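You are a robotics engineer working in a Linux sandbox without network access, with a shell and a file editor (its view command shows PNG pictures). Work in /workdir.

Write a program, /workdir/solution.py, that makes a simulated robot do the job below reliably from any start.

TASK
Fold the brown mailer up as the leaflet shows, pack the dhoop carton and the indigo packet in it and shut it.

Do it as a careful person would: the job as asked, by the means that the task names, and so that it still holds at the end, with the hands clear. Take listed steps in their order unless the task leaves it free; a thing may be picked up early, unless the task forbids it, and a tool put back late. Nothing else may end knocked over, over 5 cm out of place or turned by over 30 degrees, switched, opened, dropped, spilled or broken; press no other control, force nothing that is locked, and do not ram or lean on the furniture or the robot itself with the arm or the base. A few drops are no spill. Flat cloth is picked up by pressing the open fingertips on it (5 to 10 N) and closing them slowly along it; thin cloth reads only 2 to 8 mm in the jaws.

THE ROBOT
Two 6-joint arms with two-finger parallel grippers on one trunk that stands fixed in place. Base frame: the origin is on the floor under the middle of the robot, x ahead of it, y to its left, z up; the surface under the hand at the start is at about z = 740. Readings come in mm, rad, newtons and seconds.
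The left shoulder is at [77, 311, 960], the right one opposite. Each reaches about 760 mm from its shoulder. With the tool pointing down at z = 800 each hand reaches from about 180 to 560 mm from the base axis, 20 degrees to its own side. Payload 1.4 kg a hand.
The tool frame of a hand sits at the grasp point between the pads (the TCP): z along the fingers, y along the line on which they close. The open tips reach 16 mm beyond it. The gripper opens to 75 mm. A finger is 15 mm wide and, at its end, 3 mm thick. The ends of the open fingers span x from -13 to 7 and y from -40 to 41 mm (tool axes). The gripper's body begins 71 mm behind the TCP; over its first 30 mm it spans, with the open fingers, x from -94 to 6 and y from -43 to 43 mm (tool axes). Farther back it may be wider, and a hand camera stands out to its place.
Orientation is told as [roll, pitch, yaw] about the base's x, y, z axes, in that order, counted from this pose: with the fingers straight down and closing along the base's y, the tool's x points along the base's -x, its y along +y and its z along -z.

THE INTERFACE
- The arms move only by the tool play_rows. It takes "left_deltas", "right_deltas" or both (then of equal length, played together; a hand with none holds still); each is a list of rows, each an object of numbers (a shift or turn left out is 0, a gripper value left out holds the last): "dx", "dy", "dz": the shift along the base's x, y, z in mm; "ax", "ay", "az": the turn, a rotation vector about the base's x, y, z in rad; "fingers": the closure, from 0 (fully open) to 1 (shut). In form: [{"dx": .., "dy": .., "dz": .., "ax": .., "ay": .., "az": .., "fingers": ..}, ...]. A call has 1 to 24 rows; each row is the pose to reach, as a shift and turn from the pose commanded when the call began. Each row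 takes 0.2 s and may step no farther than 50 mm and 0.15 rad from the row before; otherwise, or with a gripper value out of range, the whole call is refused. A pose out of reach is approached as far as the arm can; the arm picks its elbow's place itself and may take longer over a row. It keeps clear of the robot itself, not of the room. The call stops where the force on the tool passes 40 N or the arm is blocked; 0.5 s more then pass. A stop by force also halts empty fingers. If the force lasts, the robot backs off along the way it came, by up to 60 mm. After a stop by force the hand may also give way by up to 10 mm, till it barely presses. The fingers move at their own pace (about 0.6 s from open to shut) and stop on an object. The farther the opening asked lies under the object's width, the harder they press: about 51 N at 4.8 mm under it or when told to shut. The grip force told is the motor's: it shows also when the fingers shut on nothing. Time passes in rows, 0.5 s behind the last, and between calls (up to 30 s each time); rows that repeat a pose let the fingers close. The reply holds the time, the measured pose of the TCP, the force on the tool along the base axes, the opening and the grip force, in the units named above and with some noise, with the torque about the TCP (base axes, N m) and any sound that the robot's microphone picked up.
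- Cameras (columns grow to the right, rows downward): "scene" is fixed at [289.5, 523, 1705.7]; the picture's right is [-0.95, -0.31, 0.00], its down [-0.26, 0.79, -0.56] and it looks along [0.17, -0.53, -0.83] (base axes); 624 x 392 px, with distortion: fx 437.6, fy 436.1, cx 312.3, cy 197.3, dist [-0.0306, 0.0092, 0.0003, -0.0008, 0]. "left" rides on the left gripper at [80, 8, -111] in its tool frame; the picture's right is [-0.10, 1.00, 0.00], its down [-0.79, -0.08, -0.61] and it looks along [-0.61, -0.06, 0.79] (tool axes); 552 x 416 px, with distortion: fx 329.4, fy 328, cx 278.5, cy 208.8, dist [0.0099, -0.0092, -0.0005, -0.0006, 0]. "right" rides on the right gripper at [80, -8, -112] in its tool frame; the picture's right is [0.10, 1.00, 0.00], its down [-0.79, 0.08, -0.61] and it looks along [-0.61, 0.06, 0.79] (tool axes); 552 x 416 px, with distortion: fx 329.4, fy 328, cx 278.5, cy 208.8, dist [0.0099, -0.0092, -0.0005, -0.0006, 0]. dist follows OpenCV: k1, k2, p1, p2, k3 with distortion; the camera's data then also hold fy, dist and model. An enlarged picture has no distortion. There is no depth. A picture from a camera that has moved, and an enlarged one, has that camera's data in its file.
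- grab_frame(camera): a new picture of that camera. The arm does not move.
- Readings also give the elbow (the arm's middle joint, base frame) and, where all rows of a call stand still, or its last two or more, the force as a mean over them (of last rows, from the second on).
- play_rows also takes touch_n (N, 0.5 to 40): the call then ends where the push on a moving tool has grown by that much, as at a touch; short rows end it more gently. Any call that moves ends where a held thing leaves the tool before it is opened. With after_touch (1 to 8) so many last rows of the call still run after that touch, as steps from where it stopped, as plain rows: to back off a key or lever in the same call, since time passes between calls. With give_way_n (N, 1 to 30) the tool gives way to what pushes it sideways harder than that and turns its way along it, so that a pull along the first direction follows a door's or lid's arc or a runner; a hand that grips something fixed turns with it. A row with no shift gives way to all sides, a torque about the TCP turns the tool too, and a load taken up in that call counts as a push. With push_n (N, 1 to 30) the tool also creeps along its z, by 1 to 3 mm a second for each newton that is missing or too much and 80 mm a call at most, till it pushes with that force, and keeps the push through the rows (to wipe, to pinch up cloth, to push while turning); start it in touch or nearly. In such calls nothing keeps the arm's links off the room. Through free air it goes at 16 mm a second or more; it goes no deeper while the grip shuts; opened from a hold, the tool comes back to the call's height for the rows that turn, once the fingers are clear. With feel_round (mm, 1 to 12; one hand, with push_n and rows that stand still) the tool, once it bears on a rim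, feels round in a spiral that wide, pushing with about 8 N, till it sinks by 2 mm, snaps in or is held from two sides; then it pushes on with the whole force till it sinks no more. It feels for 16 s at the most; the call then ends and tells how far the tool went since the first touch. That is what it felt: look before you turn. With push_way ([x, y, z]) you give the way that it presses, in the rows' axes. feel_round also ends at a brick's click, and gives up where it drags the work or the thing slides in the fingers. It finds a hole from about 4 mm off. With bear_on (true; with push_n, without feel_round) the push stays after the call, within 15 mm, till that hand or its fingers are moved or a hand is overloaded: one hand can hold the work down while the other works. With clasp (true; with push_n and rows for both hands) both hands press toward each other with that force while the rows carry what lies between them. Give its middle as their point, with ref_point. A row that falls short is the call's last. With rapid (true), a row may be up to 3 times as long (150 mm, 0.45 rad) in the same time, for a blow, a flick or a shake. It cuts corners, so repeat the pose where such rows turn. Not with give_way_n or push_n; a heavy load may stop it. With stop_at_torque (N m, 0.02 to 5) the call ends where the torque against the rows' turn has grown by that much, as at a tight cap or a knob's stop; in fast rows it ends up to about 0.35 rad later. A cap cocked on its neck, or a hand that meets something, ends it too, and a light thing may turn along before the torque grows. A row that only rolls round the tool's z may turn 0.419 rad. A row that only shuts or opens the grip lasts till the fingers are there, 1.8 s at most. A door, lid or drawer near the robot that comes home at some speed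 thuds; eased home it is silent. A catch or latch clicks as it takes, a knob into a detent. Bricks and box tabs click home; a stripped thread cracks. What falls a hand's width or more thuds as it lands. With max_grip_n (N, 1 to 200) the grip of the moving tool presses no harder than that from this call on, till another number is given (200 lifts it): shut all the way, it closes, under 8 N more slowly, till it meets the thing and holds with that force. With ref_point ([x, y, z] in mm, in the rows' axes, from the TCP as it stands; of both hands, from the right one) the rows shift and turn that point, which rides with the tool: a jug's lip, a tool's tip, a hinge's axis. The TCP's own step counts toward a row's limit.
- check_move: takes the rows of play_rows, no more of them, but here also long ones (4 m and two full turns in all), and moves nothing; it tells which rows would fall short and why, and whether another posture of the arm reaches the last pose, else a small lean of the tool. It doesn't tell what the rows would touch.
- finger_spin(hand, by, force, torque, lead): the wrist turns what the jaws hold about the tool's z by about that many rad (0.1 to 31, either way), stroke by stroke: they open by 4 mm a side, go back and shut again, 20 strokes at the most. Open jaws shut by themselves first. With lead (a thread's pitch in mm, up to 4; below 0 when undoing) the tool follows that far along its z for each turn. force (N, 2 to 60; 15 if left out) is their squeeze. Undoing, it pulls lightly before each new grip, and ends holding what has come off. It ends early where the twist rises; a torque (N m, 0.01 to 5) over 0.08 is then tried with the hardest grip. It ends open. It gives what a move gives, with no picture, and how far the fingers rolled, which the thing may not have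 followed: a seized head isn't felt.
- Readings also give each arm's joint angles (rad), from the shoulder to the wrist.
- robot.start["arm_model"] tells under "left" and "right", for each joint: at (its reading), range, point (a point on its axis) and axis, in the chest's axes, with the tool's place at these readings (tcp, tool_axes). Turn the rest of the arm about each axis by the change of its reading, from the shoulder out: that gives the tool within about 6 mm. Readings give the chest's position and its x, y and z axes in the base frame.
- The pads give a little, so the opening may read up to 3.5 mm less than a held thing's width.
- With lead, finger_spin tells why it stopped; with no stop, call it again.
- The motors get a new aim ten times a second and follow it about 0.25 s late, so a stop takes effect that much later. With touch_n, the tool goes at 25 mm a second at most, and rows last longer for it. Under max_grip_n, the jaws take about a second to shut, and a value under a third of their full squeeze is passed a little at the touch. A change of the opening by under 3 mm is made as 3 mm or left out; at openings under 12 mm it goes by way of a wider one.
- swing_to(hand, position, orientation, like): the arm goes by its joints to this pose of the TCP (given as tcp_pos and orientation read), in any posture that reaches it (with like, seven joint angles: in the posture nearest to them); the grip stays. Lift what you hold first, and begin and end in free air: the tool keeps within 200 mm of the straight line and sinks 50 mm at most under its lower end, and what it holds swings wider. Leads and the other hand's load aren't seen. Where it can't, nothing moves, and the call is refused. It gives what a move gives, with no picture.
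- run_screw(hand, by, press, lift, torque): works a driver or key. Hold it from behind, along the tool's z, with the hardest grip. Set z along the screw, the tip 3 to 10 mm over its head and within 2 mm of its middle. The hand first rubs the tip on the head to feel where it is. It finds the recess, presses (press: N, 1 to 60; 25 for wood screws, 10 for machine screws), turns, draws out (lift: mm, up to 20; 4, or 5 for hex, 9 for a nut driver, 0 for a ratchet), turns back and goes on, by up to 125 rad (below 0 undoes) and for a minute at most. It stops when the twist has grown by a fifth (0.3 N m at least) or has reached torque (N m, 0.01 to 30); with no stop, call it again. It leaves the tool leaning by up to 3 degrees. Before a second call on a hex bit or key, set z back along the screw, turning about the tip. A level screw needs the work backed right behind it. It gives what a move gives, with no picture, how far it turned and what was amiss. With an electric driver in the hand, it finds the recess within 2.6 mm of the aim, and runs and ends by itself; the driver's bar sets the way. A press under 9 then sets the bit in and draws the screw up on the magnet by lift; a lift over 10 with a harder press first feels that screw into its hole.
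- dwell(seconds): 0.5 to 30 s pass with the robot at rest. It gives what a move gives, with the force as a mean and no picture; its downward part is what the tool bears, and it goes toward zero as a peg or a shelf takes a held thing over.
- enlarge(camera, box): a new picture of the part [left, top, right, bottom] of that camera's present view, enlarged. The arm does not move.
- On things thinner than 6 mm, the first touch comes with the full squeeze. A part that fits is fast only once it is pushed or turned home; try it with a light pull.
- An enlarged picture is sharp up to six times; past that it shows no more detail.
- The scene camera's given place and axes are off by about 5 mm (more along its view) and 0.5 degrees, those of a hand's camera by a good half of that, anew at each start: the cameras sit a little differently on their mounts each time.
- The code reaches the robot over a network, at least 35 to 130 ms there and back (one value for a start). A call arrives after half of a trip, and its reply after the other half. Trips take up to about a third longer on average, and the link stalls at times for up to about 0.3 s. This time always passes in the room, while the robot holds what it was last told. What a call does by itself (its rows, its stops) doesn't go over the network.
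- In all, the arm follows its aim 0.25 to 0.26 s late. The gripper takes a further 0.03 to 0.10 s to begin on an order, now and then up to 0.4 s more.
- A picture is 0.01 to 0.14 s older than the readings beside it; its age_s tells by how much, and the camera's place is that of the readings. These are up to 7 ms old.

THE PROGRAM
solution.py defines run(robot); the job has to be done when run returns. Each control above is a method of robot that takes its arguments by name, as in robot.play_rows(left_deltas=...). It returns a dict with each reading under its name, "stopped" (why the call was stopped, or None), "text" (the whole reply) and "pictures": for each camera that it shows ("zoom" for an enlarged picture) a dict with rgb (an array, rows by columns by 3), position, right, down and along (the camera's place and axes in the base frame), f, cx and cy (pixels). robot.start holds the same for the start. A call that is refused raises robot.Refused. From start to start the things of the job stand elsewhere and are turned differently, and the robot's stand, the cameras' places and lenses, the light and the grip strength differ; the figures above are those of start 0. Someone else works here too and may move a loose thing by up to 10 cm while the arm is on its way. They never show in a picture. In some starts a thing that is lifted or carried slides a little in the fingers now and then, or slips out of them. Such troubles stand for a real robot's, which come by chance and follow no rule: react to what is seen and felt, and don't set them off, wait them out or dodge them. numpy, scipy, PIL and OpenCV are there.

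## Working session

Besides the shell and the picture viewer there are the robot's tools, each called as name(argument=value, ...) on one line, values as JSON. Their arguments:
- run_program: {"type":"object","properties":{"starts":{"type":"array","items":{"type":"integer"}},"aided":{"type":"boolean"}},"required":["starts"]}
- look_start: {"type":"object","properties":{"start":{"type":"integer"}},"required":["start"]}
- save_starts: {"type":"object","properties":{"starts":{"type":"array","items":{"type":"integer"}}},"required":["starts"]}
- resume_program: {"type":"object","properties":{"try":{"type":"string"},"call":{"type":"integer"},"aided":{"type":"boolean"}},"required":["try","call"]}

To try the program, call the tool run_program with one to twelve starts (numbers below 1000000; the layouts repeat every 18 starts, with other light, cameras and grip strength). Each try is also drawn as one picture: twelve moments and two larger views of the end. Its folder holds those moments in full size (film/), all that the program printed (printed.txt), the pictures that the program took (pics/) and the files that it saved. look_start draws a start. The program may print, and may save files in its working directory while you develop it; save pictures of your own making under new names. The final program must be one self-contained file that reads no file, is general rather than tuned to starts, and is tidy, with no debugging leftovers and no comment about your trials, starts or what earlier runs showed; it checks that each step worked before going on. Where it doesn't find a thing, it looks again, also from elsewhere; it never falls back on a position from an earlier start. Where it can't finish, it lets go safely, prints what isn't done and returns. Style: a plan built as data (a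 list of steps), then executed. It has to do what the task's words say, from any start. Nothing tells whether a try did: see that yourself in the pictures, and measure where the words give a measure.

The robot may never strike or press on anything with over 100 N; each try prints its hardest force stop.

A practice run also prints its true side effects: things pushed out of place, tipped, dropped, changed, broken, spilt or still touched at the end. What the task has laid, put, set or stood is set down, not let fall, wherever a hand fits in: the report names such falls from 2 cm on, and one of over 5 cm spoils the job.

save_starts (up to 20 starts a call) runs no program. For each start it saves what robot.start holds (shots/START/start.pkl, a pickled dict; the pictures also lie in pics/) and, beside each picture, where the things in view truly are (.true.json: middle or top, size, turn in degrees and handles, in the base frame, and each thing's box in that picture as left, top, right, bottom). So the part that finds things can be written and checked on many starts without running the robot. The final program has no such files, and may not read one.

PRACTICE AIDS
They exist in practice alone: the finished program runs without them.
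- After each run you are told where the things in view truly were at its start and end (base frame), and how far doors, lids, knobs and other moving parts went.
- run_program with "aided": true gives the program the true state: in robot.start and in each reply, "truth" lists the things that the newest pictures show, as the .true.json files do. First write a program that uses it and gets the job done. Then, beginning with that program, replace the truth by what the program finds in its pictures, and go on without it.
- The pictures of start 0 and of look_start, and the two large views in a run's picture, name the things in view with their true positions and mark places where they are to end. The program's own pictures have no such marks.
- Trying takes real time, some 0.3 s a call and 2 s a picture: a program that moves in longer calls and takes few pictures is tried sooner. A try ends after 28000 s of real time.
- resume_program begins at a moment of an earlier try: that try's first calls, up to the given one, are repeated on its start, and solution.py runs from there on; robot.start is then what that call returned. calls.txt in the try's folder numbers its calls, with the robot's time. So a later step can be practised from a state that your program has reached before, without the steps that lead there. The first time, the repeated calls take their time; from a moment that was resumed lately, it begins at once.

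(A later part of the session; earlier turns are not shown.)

```bash
cd /workdir; cat src/z_plan.py src/f_job.py; cat dev/mont.py
```

```text
# ---------------------------------------------------------------------------------------------------
# The plan
# ---------------------------------------------------------------------------------------------------

ATTEMPTS = 4


@dataclass
class Step:
    name: str
    act: Callable
    done: Callable
    halfway: tuple = ()      # folds with which a failed attempt may leave the mailer


def folded(crease, least):
    return lambda job: job.box[crease] > least


def latched(side):
    return lambda job: side in job.latched


def rocked():
    return [dict(back=30)] + [dict(back=angle, pitch=angle) for angle in (24, 28, 32)]


def half_rolled(side):
    return [dict(zip((f'{side}_outer', f'{side}_top', f'{side}_inner'), folds))
            for folds in ((40, 0, 34), (50, 35, 70), (50, 55, 40), (68, 35, 75), (88, 65, 112))]


def half_shut(left, right, stages=((-15, 0), (18, 0), (18, 60))):
    return [dict(lid=lid, flap=flap, left_wing=left, right_wing=right) for lid, flap in stages]


def cleared(item):
    return lambda job: item in job.cleared


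def packed(item):
    return lambda job: item in job.packed


PLAN = [
    Step('find the blank', calibrate, lambda job: job.room is not None),
    *(Step(f'see that the {item.name} is out of the way', partial(clear_the_way, item=item), cleared(item))
      for item in (DHOOP, INDIGO)),
    Step('raise the side flaps', raise_side_flaps, side_flaps_raised),
    Step('bring the blank to the work place', bring_to_place, at_work_place),
    Step('crease the back wall', crease_back_wall, folded('back', 20), rocked()),
    Step('fold up the front wall', fold_front_wall, folded('front', 72), rocked()),
    Step('fold up the back wall', fold_back_wall, back_wall_folded,
         [dict(back=30, lid=0), dict(back=30, lid=45), dict(back=55, lid=0)]),
    *(Step(f'fold in the {side} {wall} ear', partial(fold_ear, side=side, wall=wall), folded(f'{side}_{wall}_ear', 76))
      for side in SIDES for wall in ('back', 'front')),
    *(Step(f'fold the {side} side wall', partial(fold_side, side=side), latched(side), half_rolled(side))
      for side in SIDES),
    Step('bring the mailer to the middle', bring_to_middle, in_the_middle),
    *(Step(f'pack the {item.name}', partial(pack, item=item), packed(item)) for item in (DHOOP, INDIGO)),
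    Step('fold the tuck flap', fold_flap, folded('flap', 40), half_shut(0, 0)),
    Step('fold the wings', fold_wings, wings_folded, half_shut(0, 0) + half_shut(0, 80) + half_shut(80, 93)),
    Step('shut the lid', shut_lid, folded('lid', 81), half_shut(94, 94, ((18, 60), (35, 60), (54, 60), (70, 100)))),
]


def let_go(job):
    """Sets down what is carried. Then each hand, a holding one last, is eased, opened and drawn back and up."""
    hands, holding = job.hands, list(job.holds)
    job.holds.clear()
    with suppress(*job.mishaps):
        put_back(job)
    for side in [side for side in SIDES if side not in holding] + holding[::-1]:
        with suppress(*job.mishaps):
            hands.release(side, min(WIDEST, max(hands.opening(side) + 8, 24)))
        for _ in range(2):
            here = hands.here(side)
            if here.point[2] < TABLE + 165:
                with suppress(*job.mishaps):
                    hands.move({side: [here.backed(70), here.backed(70).shifted(100 * Z)]}, step=20)


def take_stock(job, step):
    let_go(job)
    if job.room is not None:
        box = job.box.but(pitch=0)
        job.look_over(box, others=[box.but(**folds) for folds in step.halfway], x=25, y=25, yaw=10,
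                      **dict.fromkeys(CREASES, 20))


def carry_out(job, step):
    for job.attempt in range(ATTEMPTS):
        try:
            if job.attempt:
                take_stock(job, step)
            if not step.done(job):
                step.act(job)
            if step.done(job):
                return True
            print(f'{step.name}: it did not work')
        except job.mishaps as trouble:
            print(f'{step.name}: {trouble}')
    return False


def run(robot):
    job = Job(robot)
    for index, step in enumerate(PLAN):
        if not carry_out(job, step):
            let_go(job)
            print('Not done:', '; '.join(each.name for each in PLAN[index:]))
            break
# ---------------------------------------------------------------------------------------------------
# What the steps share
# ---------------------------------------------------------------------------------------------------

CAMERA_DOUBT = (1, 1, 1, 0.004, 0.004, 0.004)
AJAR = 36          # the opening with which a panel is met and left
FLAP_REST, FLAP_HELD = 34, 66


def over(box, point, turn, opening=None, force=(0, 0, 0), contact=(0, 0, 0)):
    """An aim that is given in the mailer's level frame."""
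    axes = box.ground[:3, :3]
    return Aim(apply(box.ground, point), axes @ turn, opening, axes @ force, contact)


def by_faces(box, panel, spot, along, across, opening=0, down=0):
    """The aim that has a panel between the pads. The spot and the directions are those on the flat blank."""
    return Aim(box.point(panel, *spot), box.axes(panel) @ pointing((*along, 0), (*across, 0)), opening, -down * Z)


def by_side_flap(box, side, angle, opening=0, down=0, tilt=5):
    """The aim that has a side's inner wall between the pads, folded by `angle` from the outer wall."""
    sign = SIDES[side]
    return by_faces(box.but(side, top=0, inner=angle), f'{side}_inner', (0, sign * (INNER_V + 42)),
                    (sin(tilt), -sign * cos(tilt)), (-1, 0), opening, down)


def way_to_flap(box, side, tilt):
    """Five aims: steep open jaws come in along a side flap, then shut as they lift it."""
    angle, flap = box[f'{side}_top'] + box[f'{side}_inner'], f'{side}_inner'
    meeting = replace(by_side_flap(box, side, 58, AJAR + 2, tilt=tilt),
                      point=by_side_flap(box, side, max(36, angle + 3)).point)
    outside = meeting.point + 50 * SIDES[side] * box.axes(flap)[:, 1]
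    return [replace(meeting, point=outside + 25 * box.axes('floor')[:, 2]), replace(meeting, point=outside), meeting,
            by_side_flap(box, side, 58, tilt=tilt), by_side_flap(box, side, FLAP_HELD, down=2, tilt=tilt)]


class Eyes:
    """Turns the hand cameras' pictures into views."""

    def __init__(self, robot, hands):
        self.robot, self.hands = robot, hands
        self.told = {side: np.linalg.inv(arm.tool) @ camera_pose(robot.start['pictures'][side])
                     for side, arm in hands.arms.items()}
        self.mounts = dict(self.told)

    def view(self, side):
        picture = self.robot.grab_frame(camera=side)['pictures'][side]
        arm = self.hands.arms[side]
        posture = arm.posture_read(camera_pose(picture) @ np.linalg.inv(self.told[side]), self.hands.joints(side))
        view = View(picture, arm.forward(posture) @ self.mounts[side],
                    self.hands.parts(side)[:-3] + self.hands.parts(OTHER[side]))
        view.joints = posture - arm.offsets
        return view


class Job:
    """What is known about the things, and the acts that several steps use."""

    def __init__(self, robot):
        self.hands = Hands(robot)
        self.eyes = Eyes(robot, self.hands)
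        self.mishaps = Trouble, robot.Refused, ValueError      # the last from a fit that breaks down
        self.box = Shape.flat(x=400)
        self.room = None     # the least and the greatest x of the blank as found: so much of the table is free
        self.lane = None     # the y at which the mailer is folded
        self.holds = {}      # for each hand that holds the mailer, its pose in the frame of the floor
        self.latched = set()
        self.items = {}      # where each item was seen last
        self.cleared = set()     # the items that were seen to be out of the way
        self.load = None     # the item that is being carried, with the hand and the grasp
        self.packed = []
        self.attempt = 0     # how often the present step has been tried before

    def look(self, expected=None, sides=SIDES, others=(), **doubts):
        """Fits the mailer to new pictures from where the hands are. `others` are further shapes that it may have."""
        expected = expected or self.box
        views = [self.eyes.view(side) for side in sides]
        doubts = dict(x=10, y=10, yaw=4) | {name: 8 for name in CREASES if expected[name]} | doubts
        fits = [self.fit(views, shape, shape, doubts) for shape in (expected, *others)]
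        if all(fit.quality < 0.6 for fit in fits):
            doubts |= dict(x=100, y=100, yaw=30)
            fits.append(self.fit(views, scan_table(views, expected, 120), expected, doubts))
        fit = max(fits, key=lambda each: each.quality)
        if fit.quality < 0.4:
            raise Trouble('the mailer is not to be made out')
        self.box = fit.shape
        return fit

    @staticmethod
    def fit(views, start, expected, doubts):
        shape, _ = search_shape(views, start, expected, doubts, (16, 8, 4, 2))
        return fit_edges([copy(view) for view in views], shape, expected, doubts, CAMERA_DOUBT)

    def look_over(self, expected=None, ahead=10, **options):
        """Takes the free hands up to where they see the mailer, so far `ahead` of its middle, and looks."""
        self.box = expected or self.box
        middle = apply(self.box.ground, (ahead, 0, 30))
        self.hands.travel({side: lookout(side, middle) for side in SIDES if side not in self.holds})
        return self.look(**options)

    def held(self, box, side, down=0):
        """The aim of a holding hand that has the mailer's floor where `box` has it."""
        tool = box.frame('floor') @ self.holds[side]
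        return Aim(tool[:3, 3], tool[:3, :3], 0, -down * Z)

    def note_hold(self, side):
        self.holds[side] = np.linalg.inv(self.box.frame('floor')) @ self.hands.tool(side)

    def hold_flaps(self, sides, tilt=None):
        """Grips side flaps by their faces, which holds the whole mailer."""
        box, ways = self.box, {}
        for side in [side for side in sides if side not in self.holds]:
            tilts = [tilt] if tilt else (5, -10, 20, -20, 30, -30, 40)
            way = partial(way_to_flap, box, side)
            ways[side] = way(self.hands.arms[side].easiest(tilts, way))
        if not ways:
            return
        self.hands.travel({side: way[0] for side, way in ways.items()})
        self.hands.move({side: way[1:3] for side, way in ways.items()}, step=16)
        self.hands.move({side: way[3:] for side, way in ways.items()}, step=8, rest=3)
        self.hands.check_grip(ways)
        for side, way in ways.items():
            self.holds[side] = np.linalg.inv(box.frame('floor')) @ way[-1].pose
            self.box = self.box.but(side, top=0, inner=FLAP_HELD)

    def let_flaps_go(self, sides):
        ways = {}
        for side in [side for side in sides if side in self.holds]:
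            tilt = np.degrees(np.arcsin(self.holds.pop(side)[0, 2]))
            self.box = self.box.but(side, inner=FLAP_REST)
            ways[side] = way_to_flap(self.box, side, tilt)[::-1]
        if ways:
            self.hands.move({side: way[2:3] for side, way in ways.items()}, step=8)
            self.hands.move({side: way[3:] for side, way in ways.items()}, step=25, rest=0)

    def carry(self, shapes, down=0, step=40):
        """Takes the mailer through the given places with the hands that hold it."""
        openings = {side: self.hands.opening(side) for side in self.holds}
        self.hands.move({side: [self.held(box, side, down) for box in shapes] for side in self.holds}, step)
        for side, opening in openings.items():
            self.hands.check_grip([side], opening / 2, opening + 3)
        self.box = shapes[-1]


import sys,cv2,numpy as np,os
# usage: mont.py cols scale files...
c=int(sys.argv[1]); s=float(sys.argv[2]); F=sys.argv[3:]
I=[cv2.imread(f) for f in F]
w=max(i.shape[1] for i in I); h=max(i.shape[0] for i in I)
W=np.zeros((h*((len(I)+c-1)//c),w*c,3),'u1')
for k,i in enumerate(I):
    cv2.putText(i,os.path.basename(F[k])[:-4],(4,16),0,0.55,(0,255,255),1)
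    W[(k//c)*h:(k//c)*h+i.shape[0],(k%c)*w:(k%c)*w+i.shape[1]]=i
cv2.imwrite('/tmp/a.png',cv2.resize(W,None,fx=s,fy=s,interpolation=cv2.INTER_AREA if s<1 else cv2.INTER_CUBIC))
```

```bash
cd /workdir; P=runs/147_start243/pics; ls $P | grep png | sed -n 85,100p | tr '\n' ' '; python3 dev/mont.py 4 0.7 $P/543_left.png $P/545_left.png $P/547_left.png $P/549_left.png $P/551_left.png $P/554_left.png $P/556_left.png $P/558_left.png $P/560_left.png $P/562_left.png $P/564_left.png $P/566_left.png
```

```text
397_right.png 399_left.png 401_right.png 403_left.png 405_left.png 407_left.png 409_left.png 411_left.png 413_left.png 415_left.png 417_left.png 419_left.png 422_left.png 424_left.png 426_left.png 428_left.png 
```

View /tmp/a.png

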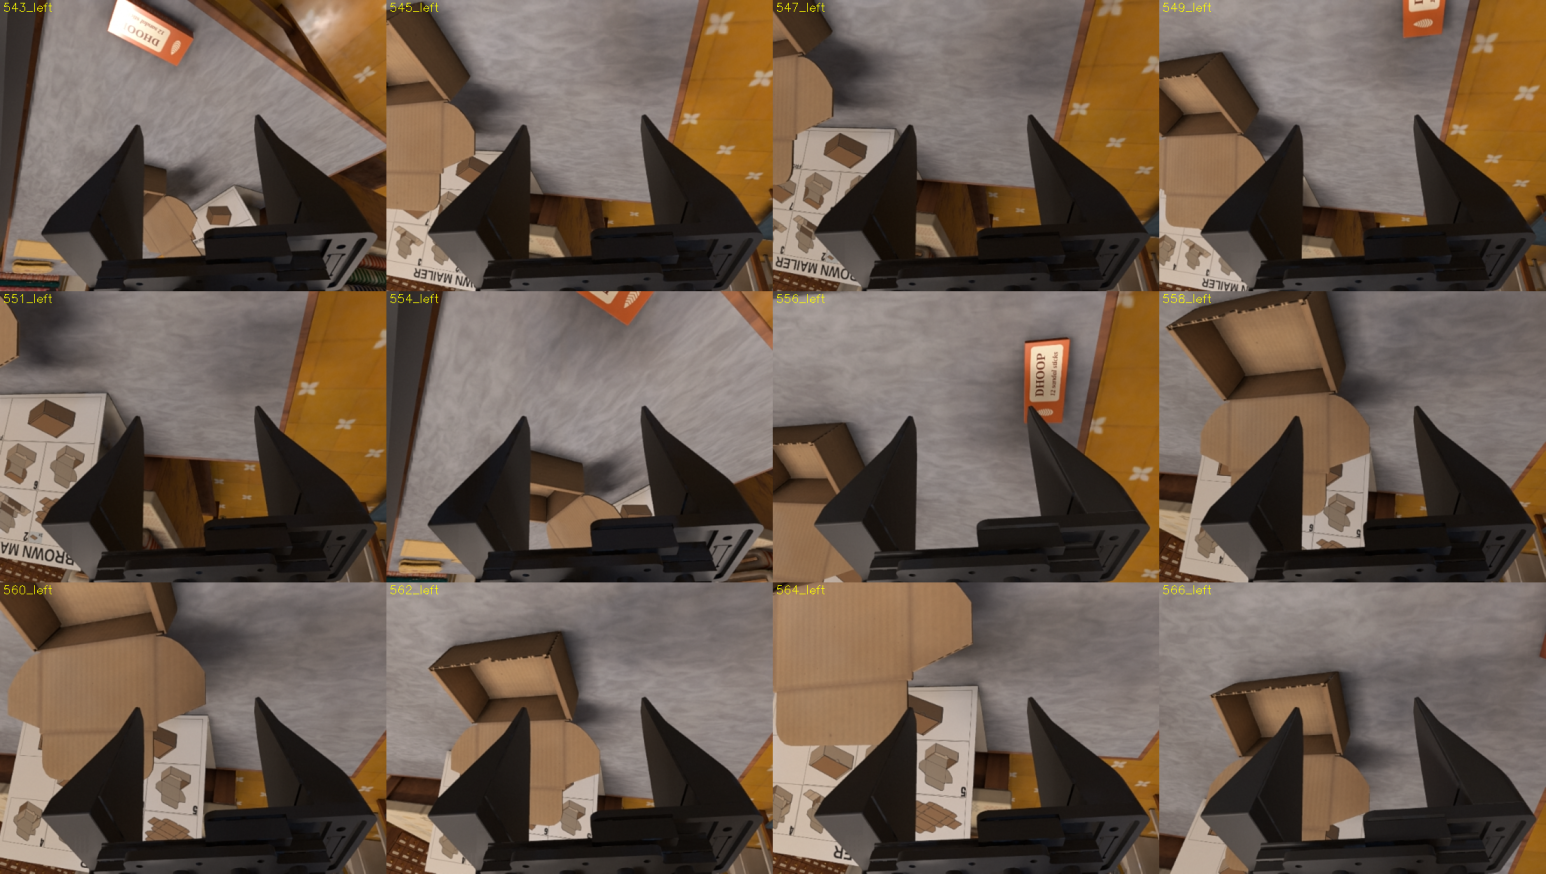

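```bash
cd /workdir; cat runs/147_start251/printed.txt; ls runs/147_start251; ls runs/147_start251/film; cat src/d_calibration.py src/g_survey.py; ls runs/147_start251/pics | grep png | head -40 | tr '\n' ' '
```

```text
find the blank: the views of the blank do not agree
find the blank: the views of the blank do not agree
find the blank: the views of the blank do not agree
shut the lid: the tuck flap did not go in
shut the lid: the left hand holds 3.2 mm
shut the lid: it did not work
shut the lid: it did not work
Not done: shut the lid
calls.txt
film
film.png
pics
printed.txt
solution.py
00_0s.png
01_44s.png
02_82s.png
03_123s.png
04_176s.png
05_246s.png
06_390s.png
07_564s.png
08_738s.png
09_861s.png
10_1012s.png
11_1156s.png
# ---------------------------------------------------------------------------------------------------
# Calibration of the joints' offsets and the cameras' mounts
# ---------------------------------------------------------------------------------------------------

OPEN_TIPS = vec((5.3, 39.3, TIP), (5.3, -39.3, TIP))
JOINT_PLAY = np.radians([0.06, 0.06, 0.08, 0.15, 0.2, 0.2])


@dataclass
class Sighting:
    """A picture of the flat blank: its camera's pose relative to the blank, and the joints as read."""
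    side: str
    joints: np.ndarray
    view: View
    blank: Shape
    information: np.ndarray


def fingertips_seen(views, mount):
    """The pixels of the two open fingertips, which stand still and dark in all of a hand's views."""
    light = np.percentile([view.rgb.max(axis=2) for view in views], 70, axis=0)
    local = apply(np.linalg.inv(mount), OPEN_TIPS)
    tips = []
    for column, row in np.round(local[:, :2] / local[:, 2:] * views[0].focal + views[0].centre).astype(int) - 22:
        patch = light[row:row + 44, column:column + 44]
        cover = ramp(patch, *np.array([[0.7, 0.3], [0.3, 0.7]]) @ np.percentile(patch, [50, 3]))
        widths = cover.sum(axis=1)
        last_clear = min(42, 43 - np.argmax(widths[::-1] < 2))
        top = np.interp(2, widths[last_clear:last_clear + 2], [last_clear, last_clear + 1])
        middles = cover @ np.arange(44) / np.maximum(widths, 1e-3)
        tips.append((column + np.interp(top + 3, np.arange(44), middles), row + top))
    return np.array(tips)


def solve_calibration(arms, mounts, sightings):
    """Returns calibrated arms and mounts by side, the blank's shape, and how badly each sighting agrees."""
    views = {side: [each.view for each in sightings if each.side == side] for side in SIDES}
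    tips = {side: fingertips_seen(views[side], mounts[side]) for side in SIDES}
    first = sightings[-1].blank
    each_side = np.r_[np.radians([1.2, 1, 1.2, 2.5, 2, 2.5]), 2, 2, 2, 2, 2, 2.5, np.radians([0.3] * 3)]
    doubts = np.r_[99, 99, 99, each_side, each_side]
    whiteners = []
    for each in sightings:
        play = arms[each.side].jacobian(each.joints, each.view.camera[:3, 3]) * JOINT_PLAY
        whiteners.append(np.linalg.cholesky(np.linalg.inv(play @ play.T + np.linalg.inv(each.information))).T)

    def unpack(values):
        parts = dict(zip(SIDES, values[3:].reshape(2, -1)))
        return ({side: arms[side].calibrated(part[:6], part[6:9]) for side, part in parts.items()},
                {side: nudged(mounts[side], part[9:]) for side, part in parts.items()},
                first.but(**{name: first[name] + change for name, change in zip(('x', 'y', 'yaw'), values)}))

    def errors(values):
        calibrated, moved, blank = unpack(values)
        result = []
        for each, whitener in zip(sightings, whiteners):
            arm = calibrated[each.side]
            camera = arm.forward(each.joints + arm.offsets) @ moved[each.side]
            result += [*whitener @ difference(each.blank.ground @ np.linalg.inv(blank.ground) @ camera,
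                                              each.view.camera)]
        for side in SIDES:
            local, view = apply(np.linalg.inv(moved[side]), OPEN_TIPS), views[side][0]
            result += [*(local[:, :2] / local[:, 2:] * view.focal + view.centre - tips[side]).ravel() / 0.6]
        return np.r_[result, values / doubts]

    solution = least_squares(errors, np.zeros(len(doubts)), x_scale=doubts, loss='soft_l1', f_scale=2)
    return *unpack(solution.x), np.linalg.norm(solution.fun[:6 * len(sightings)].reshape(-1, 6), axis=1)


# ---------------------------------------------------------------------------------------------------
# Steps: finding the blank
# ---------------------------------------------------------------------------------------------------

def sight_blank(job, side, blank):
    """Looks at the flat blank with one camera, whose pose may be far off. None if it doesn't show well."""
    view = job.eyes.view(side)
    for reach in (0, 200):
        start = scan_table([view], blank, reach) if reach else blank
        shape, _ = search_shape([view], start, start, dict(x=30, y=30, yaw=8), (16, 8, 4, 2))
        fitted = copy(view)
        fit = fit_edges([fitted], shape, shape, {}, (30, 30, 30, 0.1, 0.1, 0.1))
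        if fit.quality > 0.7 and fit.seen.sum() > 60:
            return Sighting(side, view.joints, fitted, shape, fit.information)
    return None


def varied_lookouts(arm, side, blank, count):
    """Easy lookouts on the blank whose postures differ as much as can be."""
    far = blank.outline()[:, 0].max()
    choices = []
    for lean, ahead, spin in product((0, 25, 50), (-20, 5, 30), (-70, -25, 20, 65, 110)):
        aim = lookout(side, blank.point('floor', 20, 40 * SIDES[side]), 300, lean, ahead, spin)
        x, _, z = apply(aim.pose, np.vstack(hand_parts(WIDEST))).T
        if z.min() > TABLE + 75 and x.max() < far - 30 and arm.room(aim) > 12:
            choices.append((aim, arm.posture_for(aim)[0]))
    chosen = choices[:1]
    while len(chosen) < min(count, len(choices)):
        chosen.append(max(choices, key=lambda a: min(np.linalg.norm(a[1] - b[1]) for b in chosen)))
    return [aim for aim, _ in sorted(chosen, key=lambda choice: choice[1][5])]


def stand_by(side):
    return Aim(vec(330, 400 * SIDES[side], TABLE + 210), hand_turn(side), WIDEST)


def calibrate(job):
    """Finds the blank, and from many views of it the true angles of the joints and places of the cameras."""
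    hands, blank, sightings = job.hands, job.box, []
    for side in SIDES:
        for y in (0, 150, -150):
            hands.travel({side: lookout(side, vec(blank['x'], blank['y'] + y, TABLE), 400),
                          OTHER[side]: stand_by(OTHER[side])})
            if sighting := sight_blank(job, side, blank):
                break
        else:
            raise Trouble('the blank is not to be seen')
        blank = sighting.blank
        sightings.append(sighting)
        for aim in varied_lookouts(hands.arms[side], side, blank, 8):
            hands.travel({side: aim}, rest=3)
            sightings += filter(None, [sight_blank(job, side, blank)])
        hands.travel({side: stand_by(side)})
    arms, mounts, job.box, errors = solve_calibration(hands.arms, job.eyes.told, sightings)
    agreeing = [each.side for each, error in zip(sightings, errors) if error < 7]
    if min(map(agreeing.count, SIDES)) < 6 or len(agreeing) < len(sightings) - 2:
        raise Trouble('the views of the blank do not agree')
    hands.arms, job.eyes.mounts = arms, mounts
    x = job.box.outline()[:, 0]
    job.room, job.lane = (x.min(), x.max()), min(0, job.box['y'] / 2)


000_left.png 000_right.png 000_scene.png 002_left.png 005_left.png 007_left.png 010_left.png 012_left.png 015_left.png 017_left.png 020_left.png 022_left.png 026_right.png 029_right.png 031_right.png 034_right.png 036_right.png 039_right.png 041_right.png 044_right.png 046_right.png 055_left.png 058_left.png 060_left.png 063_left.png 066_left.png 068_left.png 071_left.png 073_left.png 076_left.png 080_right.png 082_right.png 085_right.png 087_right.png 089_right.png 092_right.png 094_right.png 097_right.png 099_right.png 108_left.png 
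```

```bash
cd /workdir; cat src/k_lid.py
```

```text
# ---------------------------------------------------------------------------------------------------
# Steps: the lid. Only a wing that is pinched flat gives a firm hold on it. As its crease would then
# set past square, such a pinch lasts for three or four seconds; in between the wing is held loosely.
# ---------------------------------------------------------------------------------------------------

STOOD_UP, RAISED, ENTERED = 12, 40, 67     # the lid's angle as the wings and the tuck flap are bent, and as that is in
SNUG, LOOSE = 16, 22                       # openings that keep a wing short of flat
WING_DEPTH = {'left': 30, 'right': 33}     # how far past a wing's crease the fingertips hold it
WING_SWEEP = ((0, 55, 1), (20, 55, 3.5), (45, 55, 3.5), (70, 55, 3), (95, 55, 3), (120, 52, 3))  # angle, opening, force
TUCKING = ((30, 95, 45, 2.5), (40, 118, 42, 5), (50, 128, 40, 7), (60, 128, 36, 7), (64, 122, 32, 6),
           (68, 112, 28, 4), (68, 104, 28, 0))     # lid, tuck flap, the finger's distance from its crease, force


def on_lid(box, side, s, v, off=0):
    """The point `s` from the lid's crease and `v` to a side, `off` the lid toward its inside."""
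    return box.point('lid', LID_U + s, SIDES[side] * v, HALF_CARD + off)


def along_lid(box, side, slant=74, skew=0):
    """The tool's turn in the plane of the lid, pointing in from a side; `skew` eases the wrist."""
    return box.axes('lid') @ pointing((-cos(slant), -sin(slant) * SIDES[side], -sin(skew)), -X)


def standing(box, angle):
    """The mailer with its lid at an angle from the table."""
    return box.but(lid=angle - box['back'])


def by_lid_edge(box, opening=0, down=0):
    """The left hand's grip across the crease of its flat wing."""
    return Aim(on_lid(box, 'left', 68, 84), along_lid(box, 'left'), opening, -down * Z)


def by_folded_wing(box, side, opening=0, down=0, depth=None):
    """One fingertip on a folded wing, and the other on the outside of the lid."""
    tips = on_lid(box, side, 58, WING_V - (depth or WING_DEPTH[side]), max(1.5, opening / 2 - HALF_CARD))
    return Aim(tips, along_lid(box, side), opening, -down * Z, TIP * Z)


def behind_wing(box, side, angle, opening, force=0, gap=0):
    """The tip of the finger that is on the lid's inside, on the outside of a wing."""
    wing, turn = f'{side}_wing', along_lid(box, side)
    box = box.but(**{wing: angle})
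    return Aim(box.point(wing, LID_U + 58, SIDES[side] * (WING_V + 35), -1 - gap), turn, opening,
               force * box.axes(wing)[:, 2], (0, np.sign(turn[:, 1] @ box.axes('lid')[:, 2]) * (opening / 2 + 1), TIP))


def behind_flap(box, lid, flap, reach=47, force=0, gap=0):
    """The right fingertips on the outside of the tuck flap, `reach` from its crease."""
    box = box.but(lid=lid, flap=flap)
    ahead = np.interp(lid + min(flap, 115), (40, 150, 175), (15, 45, 60))
    return Aim(box.point('flap', FLAP_U + reach, 30, HALF_CARD - 5 - gap),
               box.ground[:3, :3] @ hand_turn('right', 25, ahead), 0, force * box.axes('flap')[:, 2], TIP * Z)


def on_top(box, lid, s, force=0, gap=0):
    """The right fingertips on the outside of the lid."""
    box = box.but(lid=lid)
    return Aim(on_lid(box, 'right', s, 5, -2 - gap), box.ground[:3, :3] @ hand_turn('right', 15, 15), 0,
               force * (box.axes('lid')[:, 2] - Z) / 2, TIP * Z)


def aside(box, side, aim):
    """An aim drawn back from the lid."""
    return replace(aim.backed(55), turn=along_lid(box, side, skew=10))


def against(holder, aim, share=1):
    """The aim of a holding hand that takes up the push of another."""
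    return holder.pushing(holder.force - share * aim.force, aim.point)


def way_to_lid(box, side):
    """Two aims: high up at the mailer's side, and beside its lid."""
    box = standing(box, max(88, box['back'] + box['lid']))
    return [over(box, (10, 250 * SIDES[side], 240), hand_turn(side, 35, 10)),
            Aim(on_lid(box, side, 90, 205), along_lid(box, side, 62, 10), 60)]


def come_beside_lid(job, sides):
    for stage, rest in enumerate((0, 2)):
        job.hands.travel({side: way_to_lid(job.box, side)[stage] for side in sides}, rest)


def come_behind_flap(job):
    box = job.box
    aim = partial(behind_flap, box, box['lid'], box['flap'])
    job.hands.travel({'right': aim(70, gap=35).shifted(-100 * Y)}, rest=0)
    job.hands.move({'right': [aim(gap=25), aim(gap=8)]}, rest=2)
    job.hands.insist('right', aim(gap=8))


def bring_to_middle(job):
    hold_wall(job, 'left')
    job.carry(way_between(job.box, placed(job, 395, y=0))[1:], down=1, step=12)
    lift_off(job, 'left')
    job.look_over()


def in_the_middle(job):
    return lies_at(job.box, placed(job, 395, y=0), 21)


def raise_lid(job):
    """The left hand grips the lid, stands it up, and takes the mailer by it to where both hands reach it well."""
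    job.look_over()
    if job.box['lid'] < 0 and not in_the_middle(job):
        bring_to_middle(job)
    come_beside_lid(job, ['left'])
    hands, box = job.hands, job.box
    angle = box['back'] + box['lid']
    meeting = by_lid_edge(standing(box, angle + 3), 60)
    hands.move({'left': [aside(standing(box, max(angle, 82)), 'left', meeting.backed(17)),
                         replace(meeting, turn=along_lid(standing(box, max(angle, 72)), 'left', skew=4))]})
    angles = np.linspace(max(angle, 64), box['back'] + RAISED, 6)
    hands.move({'left': [by_lid_edge(standing(box, angles[0]))]}, rest=3)
    hands.check_grip(['left'])
    way = [standing(box, each) for each in angles[1:]]
    way += way_between(way[-1], placed(job, 450, y=0, lid=RAISED))[2:]
    ready = over(way[-1], (-20, -230, 220), hand_turn('right', 35, 10), contact=TIP * Z)
    hands.move({'left': [by_lid_edge(each, down=1.5) for each in way], 'right': [ready] * len(way)}, step=25)
    job.box = way[-1]
    job.note_hold('left')
    job.look_over(sides=['right'], flap=20, lid=5)


def fold_flap(job):
    """The right hand bends the tuck flap past square, while the left holds the lid."""
    raise_lid(job)
    come_behind_flap(job)
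    hands, box = job.hands, job.box
    holder = replace(hands.here('left', 0), force=-2 * Z)
    hold = np.linalg.inv(box.frame('lid')) @ holder.pose
    lid, flap, force = box['lid'], box['flap'], 3.5
    for _ in range(20):
        aim = behind_flap(box, lid, flap + 14, 47 - flap / 25, force)
        hands.move({'right': [aim], 'left': [against(holder, aim)]}, step=12)
        s, _, off = apply(hold @ np.linalg.inv(hands.tool('left')) @ hands.tool('right'), TIP * Z)
        before, flap = flap, np.degrees(np.arctan2(off - HALF_CARD, s - FLAP_U)) + 6
        force = min(force + 1, 8) if flap < before + 5 else 3.5
        if flap > 103:
            break
    else:
        raise Trouble('the tuck flap does not bend')
    easing = [behind_flap(box, lid, *each) for each in ((85, 47), (55, 47), (55, 55, 0, 30))]
    hands.move({'right': easing, 'left': [holder] * 3}, step=20)
    job.look_over(box.but(flap=58), sides=['right'], flap=15, lid=5)


def into_loose_hold(box, side):
    """Three aims: the fingertips work their way well onto a wing that is nearly folded, and ease off."""
    snug = by_folded_wing(box, side, SNUG)
    return [replace(snug, force=2.5 * snug.turn[:, 2]), snug, by_folded_wing(box, side, LOOSE)]


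def sweep_wings(job, sides, firm=None, then=None):
    """Sweeps wings over. For a single one, the other hand takes a `firm` hold and `then` a lighter one."""
    hands, box = job.hands, job.box
    first = max(0, min(box[f'{side}_wing'] for side in sides) - 5)
    behind = {side: behind_wing(box, side, first, 55, gap=15) for side in sides}
    hands.move({side: [aside(box, side, aim), aim] for side, aim in behind.items()})
    sweeps = {side: [behind_wing(box, side, first, 55, gap=10)]
              + [behind_wing(box, side, *each) for each in WING_SWEEP if each[0] >= first]
              + into_loose_hold(box, side) for side in sides}
    if firm:
        sweeps[OTHER[sides[0]]] = [against(firm, aim, 0.8) for aim in sweeps[sides[0]][:-1]] + [then]
    hands.move(sweeps, step=16)
    job.box = box.but(**{f'{side}_wing': 143 for side in sides})


def crease_wings(job):
    """The left hand holds the lid while the right folds its wing; then they change parts."""
    if 'left' not in job.holds:
        raise_lid(job)
    hands, box = job.hands, job.box.but(lid=STOOD_UP)
    hands.move({'left': [by_lid_edge(box.but(lid=lid), down=1) for lid in (STOOD_UP + 14, STOOD_UP)]}, step=20)
    job.box = box
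    come_beside_lid(job, ['right'])
    before = hands.here('left').point
    sweep_wings(job, ['right'], by_lid_edge(box, down=0.5), by_lid_edge(box))
    x, y, _ = hands.here('left').point - before
    job.box = box = job.box.but(x=box['x'] + x, y=box['y'] + y)
    hands.move({'left': [by_lid_edge(box, AJAR)]}, rest=2)
    hands.move({'left': [aside(box, 'left', by_lid_edge(box, AJAR).backed(35))]})
    sweep_wings(job, ['left'], by_folded_wing(box, 'right'), by_folded_wing(box, 'right', LOOSE))


def retake_wings(job):
    """Both hands pinch wings that have been creased before, and stand the lid up by them."""
    job.look_over()
    come_beside_lid(job, SIDES)
    sweep_wings(job, list(SIDES))
    hands, way = job.hands, [job.box, placed(job, 450, y=0, lid=0)]
    hands.move({side: [by_folded_wing(box, side, down=1) for box in way] for side in SIDES}, step=12)
    hands.check_grip(SIDES, 3.2, 10)
    job.box = way[-1].but(lid=STOOD_UP)
    hands.move({side: [by_folded_wing(job.box, side, LOOSE)] for side in SIDES}, step=12)


def fold_wings(job):
    """Folds the wings in. The left hand stays on its wing, which it hides: so its place on the lid is checked."""
    if job.box['left_wing'] > 45:
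        retake_wings(job)
    else:
        crease_wings(job)
    job.note_hold('left')
    leaving = [by_folded_wing(job.box, 'right', opening) for opening in (35, 48, 61, WIDEST)]
    job.hands.move({'right': leaving}, step=9)
    job.hands.move({'right': [leaving[-1].backed(60)] + way_to_lid(job.box, 'right')[::-1]}, step=25, rest=0)
    job.look_over(job.box.but(right_wing=93), sides=['right'], flap=15, right_wing=15, left_wing=15)
    _, v, off = apply(np.linalg.inv(job.box.frame('lid')) @ job.hands.tool('left'), TIP * Z)
    if v > WING_V - 12 or abs(off - LOOSE / 2) > 14:
        job.box = job.box.but(left_wing=0)
        raise Trouble('the left hand is not on its wing')


def wings_folded(job):
    return min(job.box['left_wing'], job.box['right_wing']) > 78


def off_wing(box, opening, force=(0, 0, 0)):
    """The left hand on its wing, tilted so that its lower finger clears the side wall."""
    aim = by_folded_wing(box, 'left', opening, depth=26)
    return replace(aim, turn=about(box.ground[:3, 0], 12) @ aim.turn, force=force)


def tuck_flap_in(job):
    """The left hand brings the lid down by its wing, while the right presses the tuck flap against the wings."""
    if 'left' not in job.holds:
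        fold_wings(job)
    come_behind_flap(job)
    hands, box = job.hands, job.box
    path = [(box['lid'] + 6, box['flap'], 47, 1)] + [each for each in TUCKING if each[0] > box['lid'] + 10]
    pushes = [behind_flap(box, *each) for each in path]
    holds = [against(by_folded_wing(box.but(lid=lid), 'left', down=2, depth=27), push)
             for (lid, *_), push in zip(path, pushes)]
    entered = box.but(lid=ENTERED, flap=101, left_wing=155)
    hands.move({'right': pushes + [behind_flap(box, ENTERED + 1, 100, 28, gap=15)],
                'left': holds + [off_wing(entered.but(lid=ENTERED + 1), SNUG, -2 * Z)]}, step=20)
    hands.move({'right': [behind_flap(box, ENTERED + 1, 100, -65, gap=35)]}, step=12)
    job.look_over(entered, sides=['right'], others=[entered.but(flap=60), entered.but(lid=58)])


def flap_is_in(job):
    return job.box['flap'] > 85 and job.box['lid'] > ENTERED - 5


def leave_wing(job):
    hands, box = job.hands, job.box
    del job.holds['left']
    hands.move({'left': [hands.here('left')]}, step=10)
    clear = over(box, (0, 220, 150), hand_turn('left', 50, 20), contact=TIP * Z)
    hands.move({'left': [hands.here('left', 22).backed(70), clear]}, step=12)


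def shut_lid(job):
    """Once the tuck flap is in, the right hand takes the lid over and presses it home."""
    if not flap_is_in(job):
        tuck_flap_in(job)
    if not flap_is_in(job):
        raise Trouble('the tuck flap did not go in')
    hands, box, lid = job.hands, job.box, job.box['lid']
    hands.travel({'right': on_top(box, lid, 26, gap=50)}, rest=0)
    hands.move({'right': [on_top(box, lid, 26, gap=12)]}, step=15, rest=0)
    hands.move({'right': [on_top(box, lid, 26, 7)]}, step=6)
    if 'left' in job.holds:
        leave_wing(job)
    for lid, force in ((75, 11), (83, 15), (90, 20)):
        hands.move({'right': [on_top(box, lid, 26, force)]}, step=6)
    hands.move({'right': [on_top(box, 90, 26, gap=25), on_top(box, 90, 92, gap=25)]}, step=20, rest=0)
    hands.move({'right': [on_top(box, 90, 92), on_top(box, 90, 92, 10)]}, step=6, rest=3)
    hands.move({'right': [on_top(box, 90, 92, gap=5), on_top(box, 90, 92, gap=80)]}, step=20)
    shut = box.but(lid=90, flap=90, left_wing=94, right_wing=94)
    job.look_over(shut, others=[shut.but(lid=70, flap=100), shut.but(lid=54, flap=60), shut.but(lid=35, flap=60)])
```

View /workdir/runs/147_start251/film.png

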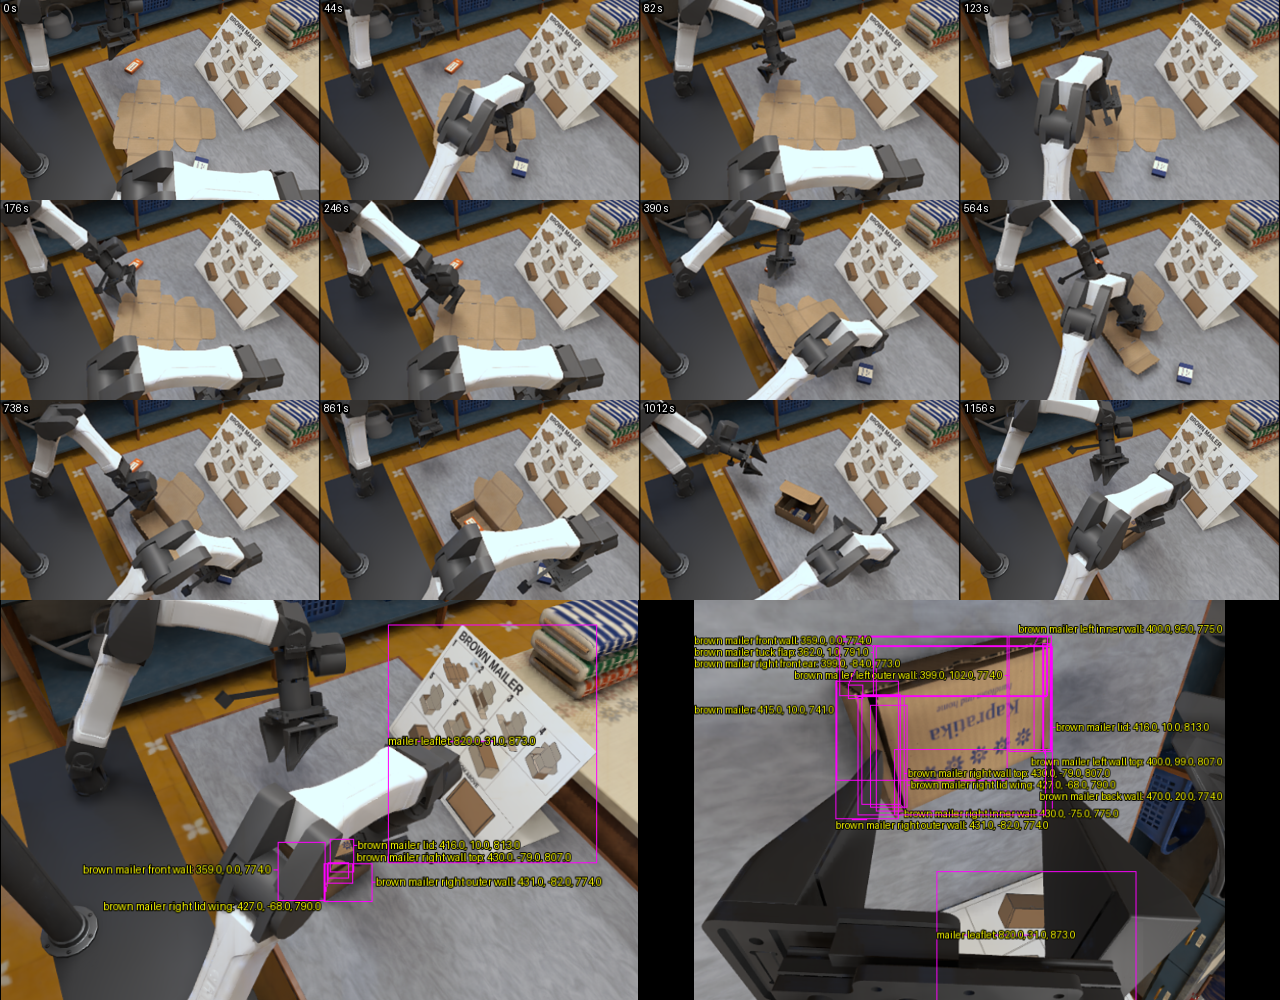

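```bash
cd /workdir; P=runs/147_start251/pics; ls $P | grep png | tail -42 | tr '\n' ' '; python3 dev/mont.py 5 0.6 $(ls $P/*.png | sed -n 4,23p)
```

```text
378_left.png 379_right.png 416_left.png 417_right.png 431_left.png 432_right.png 468_left.png 469_right.png 471_left.png 474_left.png 483_right.png 494_left.png 495_right.png 497_left.png 500_right.png 502_right.png 510_left.png 519_left.png 520_right.png 522_left.png 524_left.png 525_right.png 533_right.png 550_right.png 564_right.png 572_right.png 580_left.png 581_right.png 583_left.png 584_right.png 602_left.png 603_right.png 605_left.png 606_right.png 617_right.png 623_right.png 637_left.png 638_right.png 644_left.png 645_right.png 657_left.png 658_right.png 
```

```bash
cd /workdir; P=runs/147_start251/pics; python3 dev/mont.py 4 0.72 $P/522_left.png $P/525_right.png $P/564_right.png $P/572_right.png $P/580_left.png $P/581_right.png $P/617_right.png $P/623_right.png $P/637_left.png $P/638_right.png $P/657_left.png $P/658_right.png
```

```text
(no output)
```

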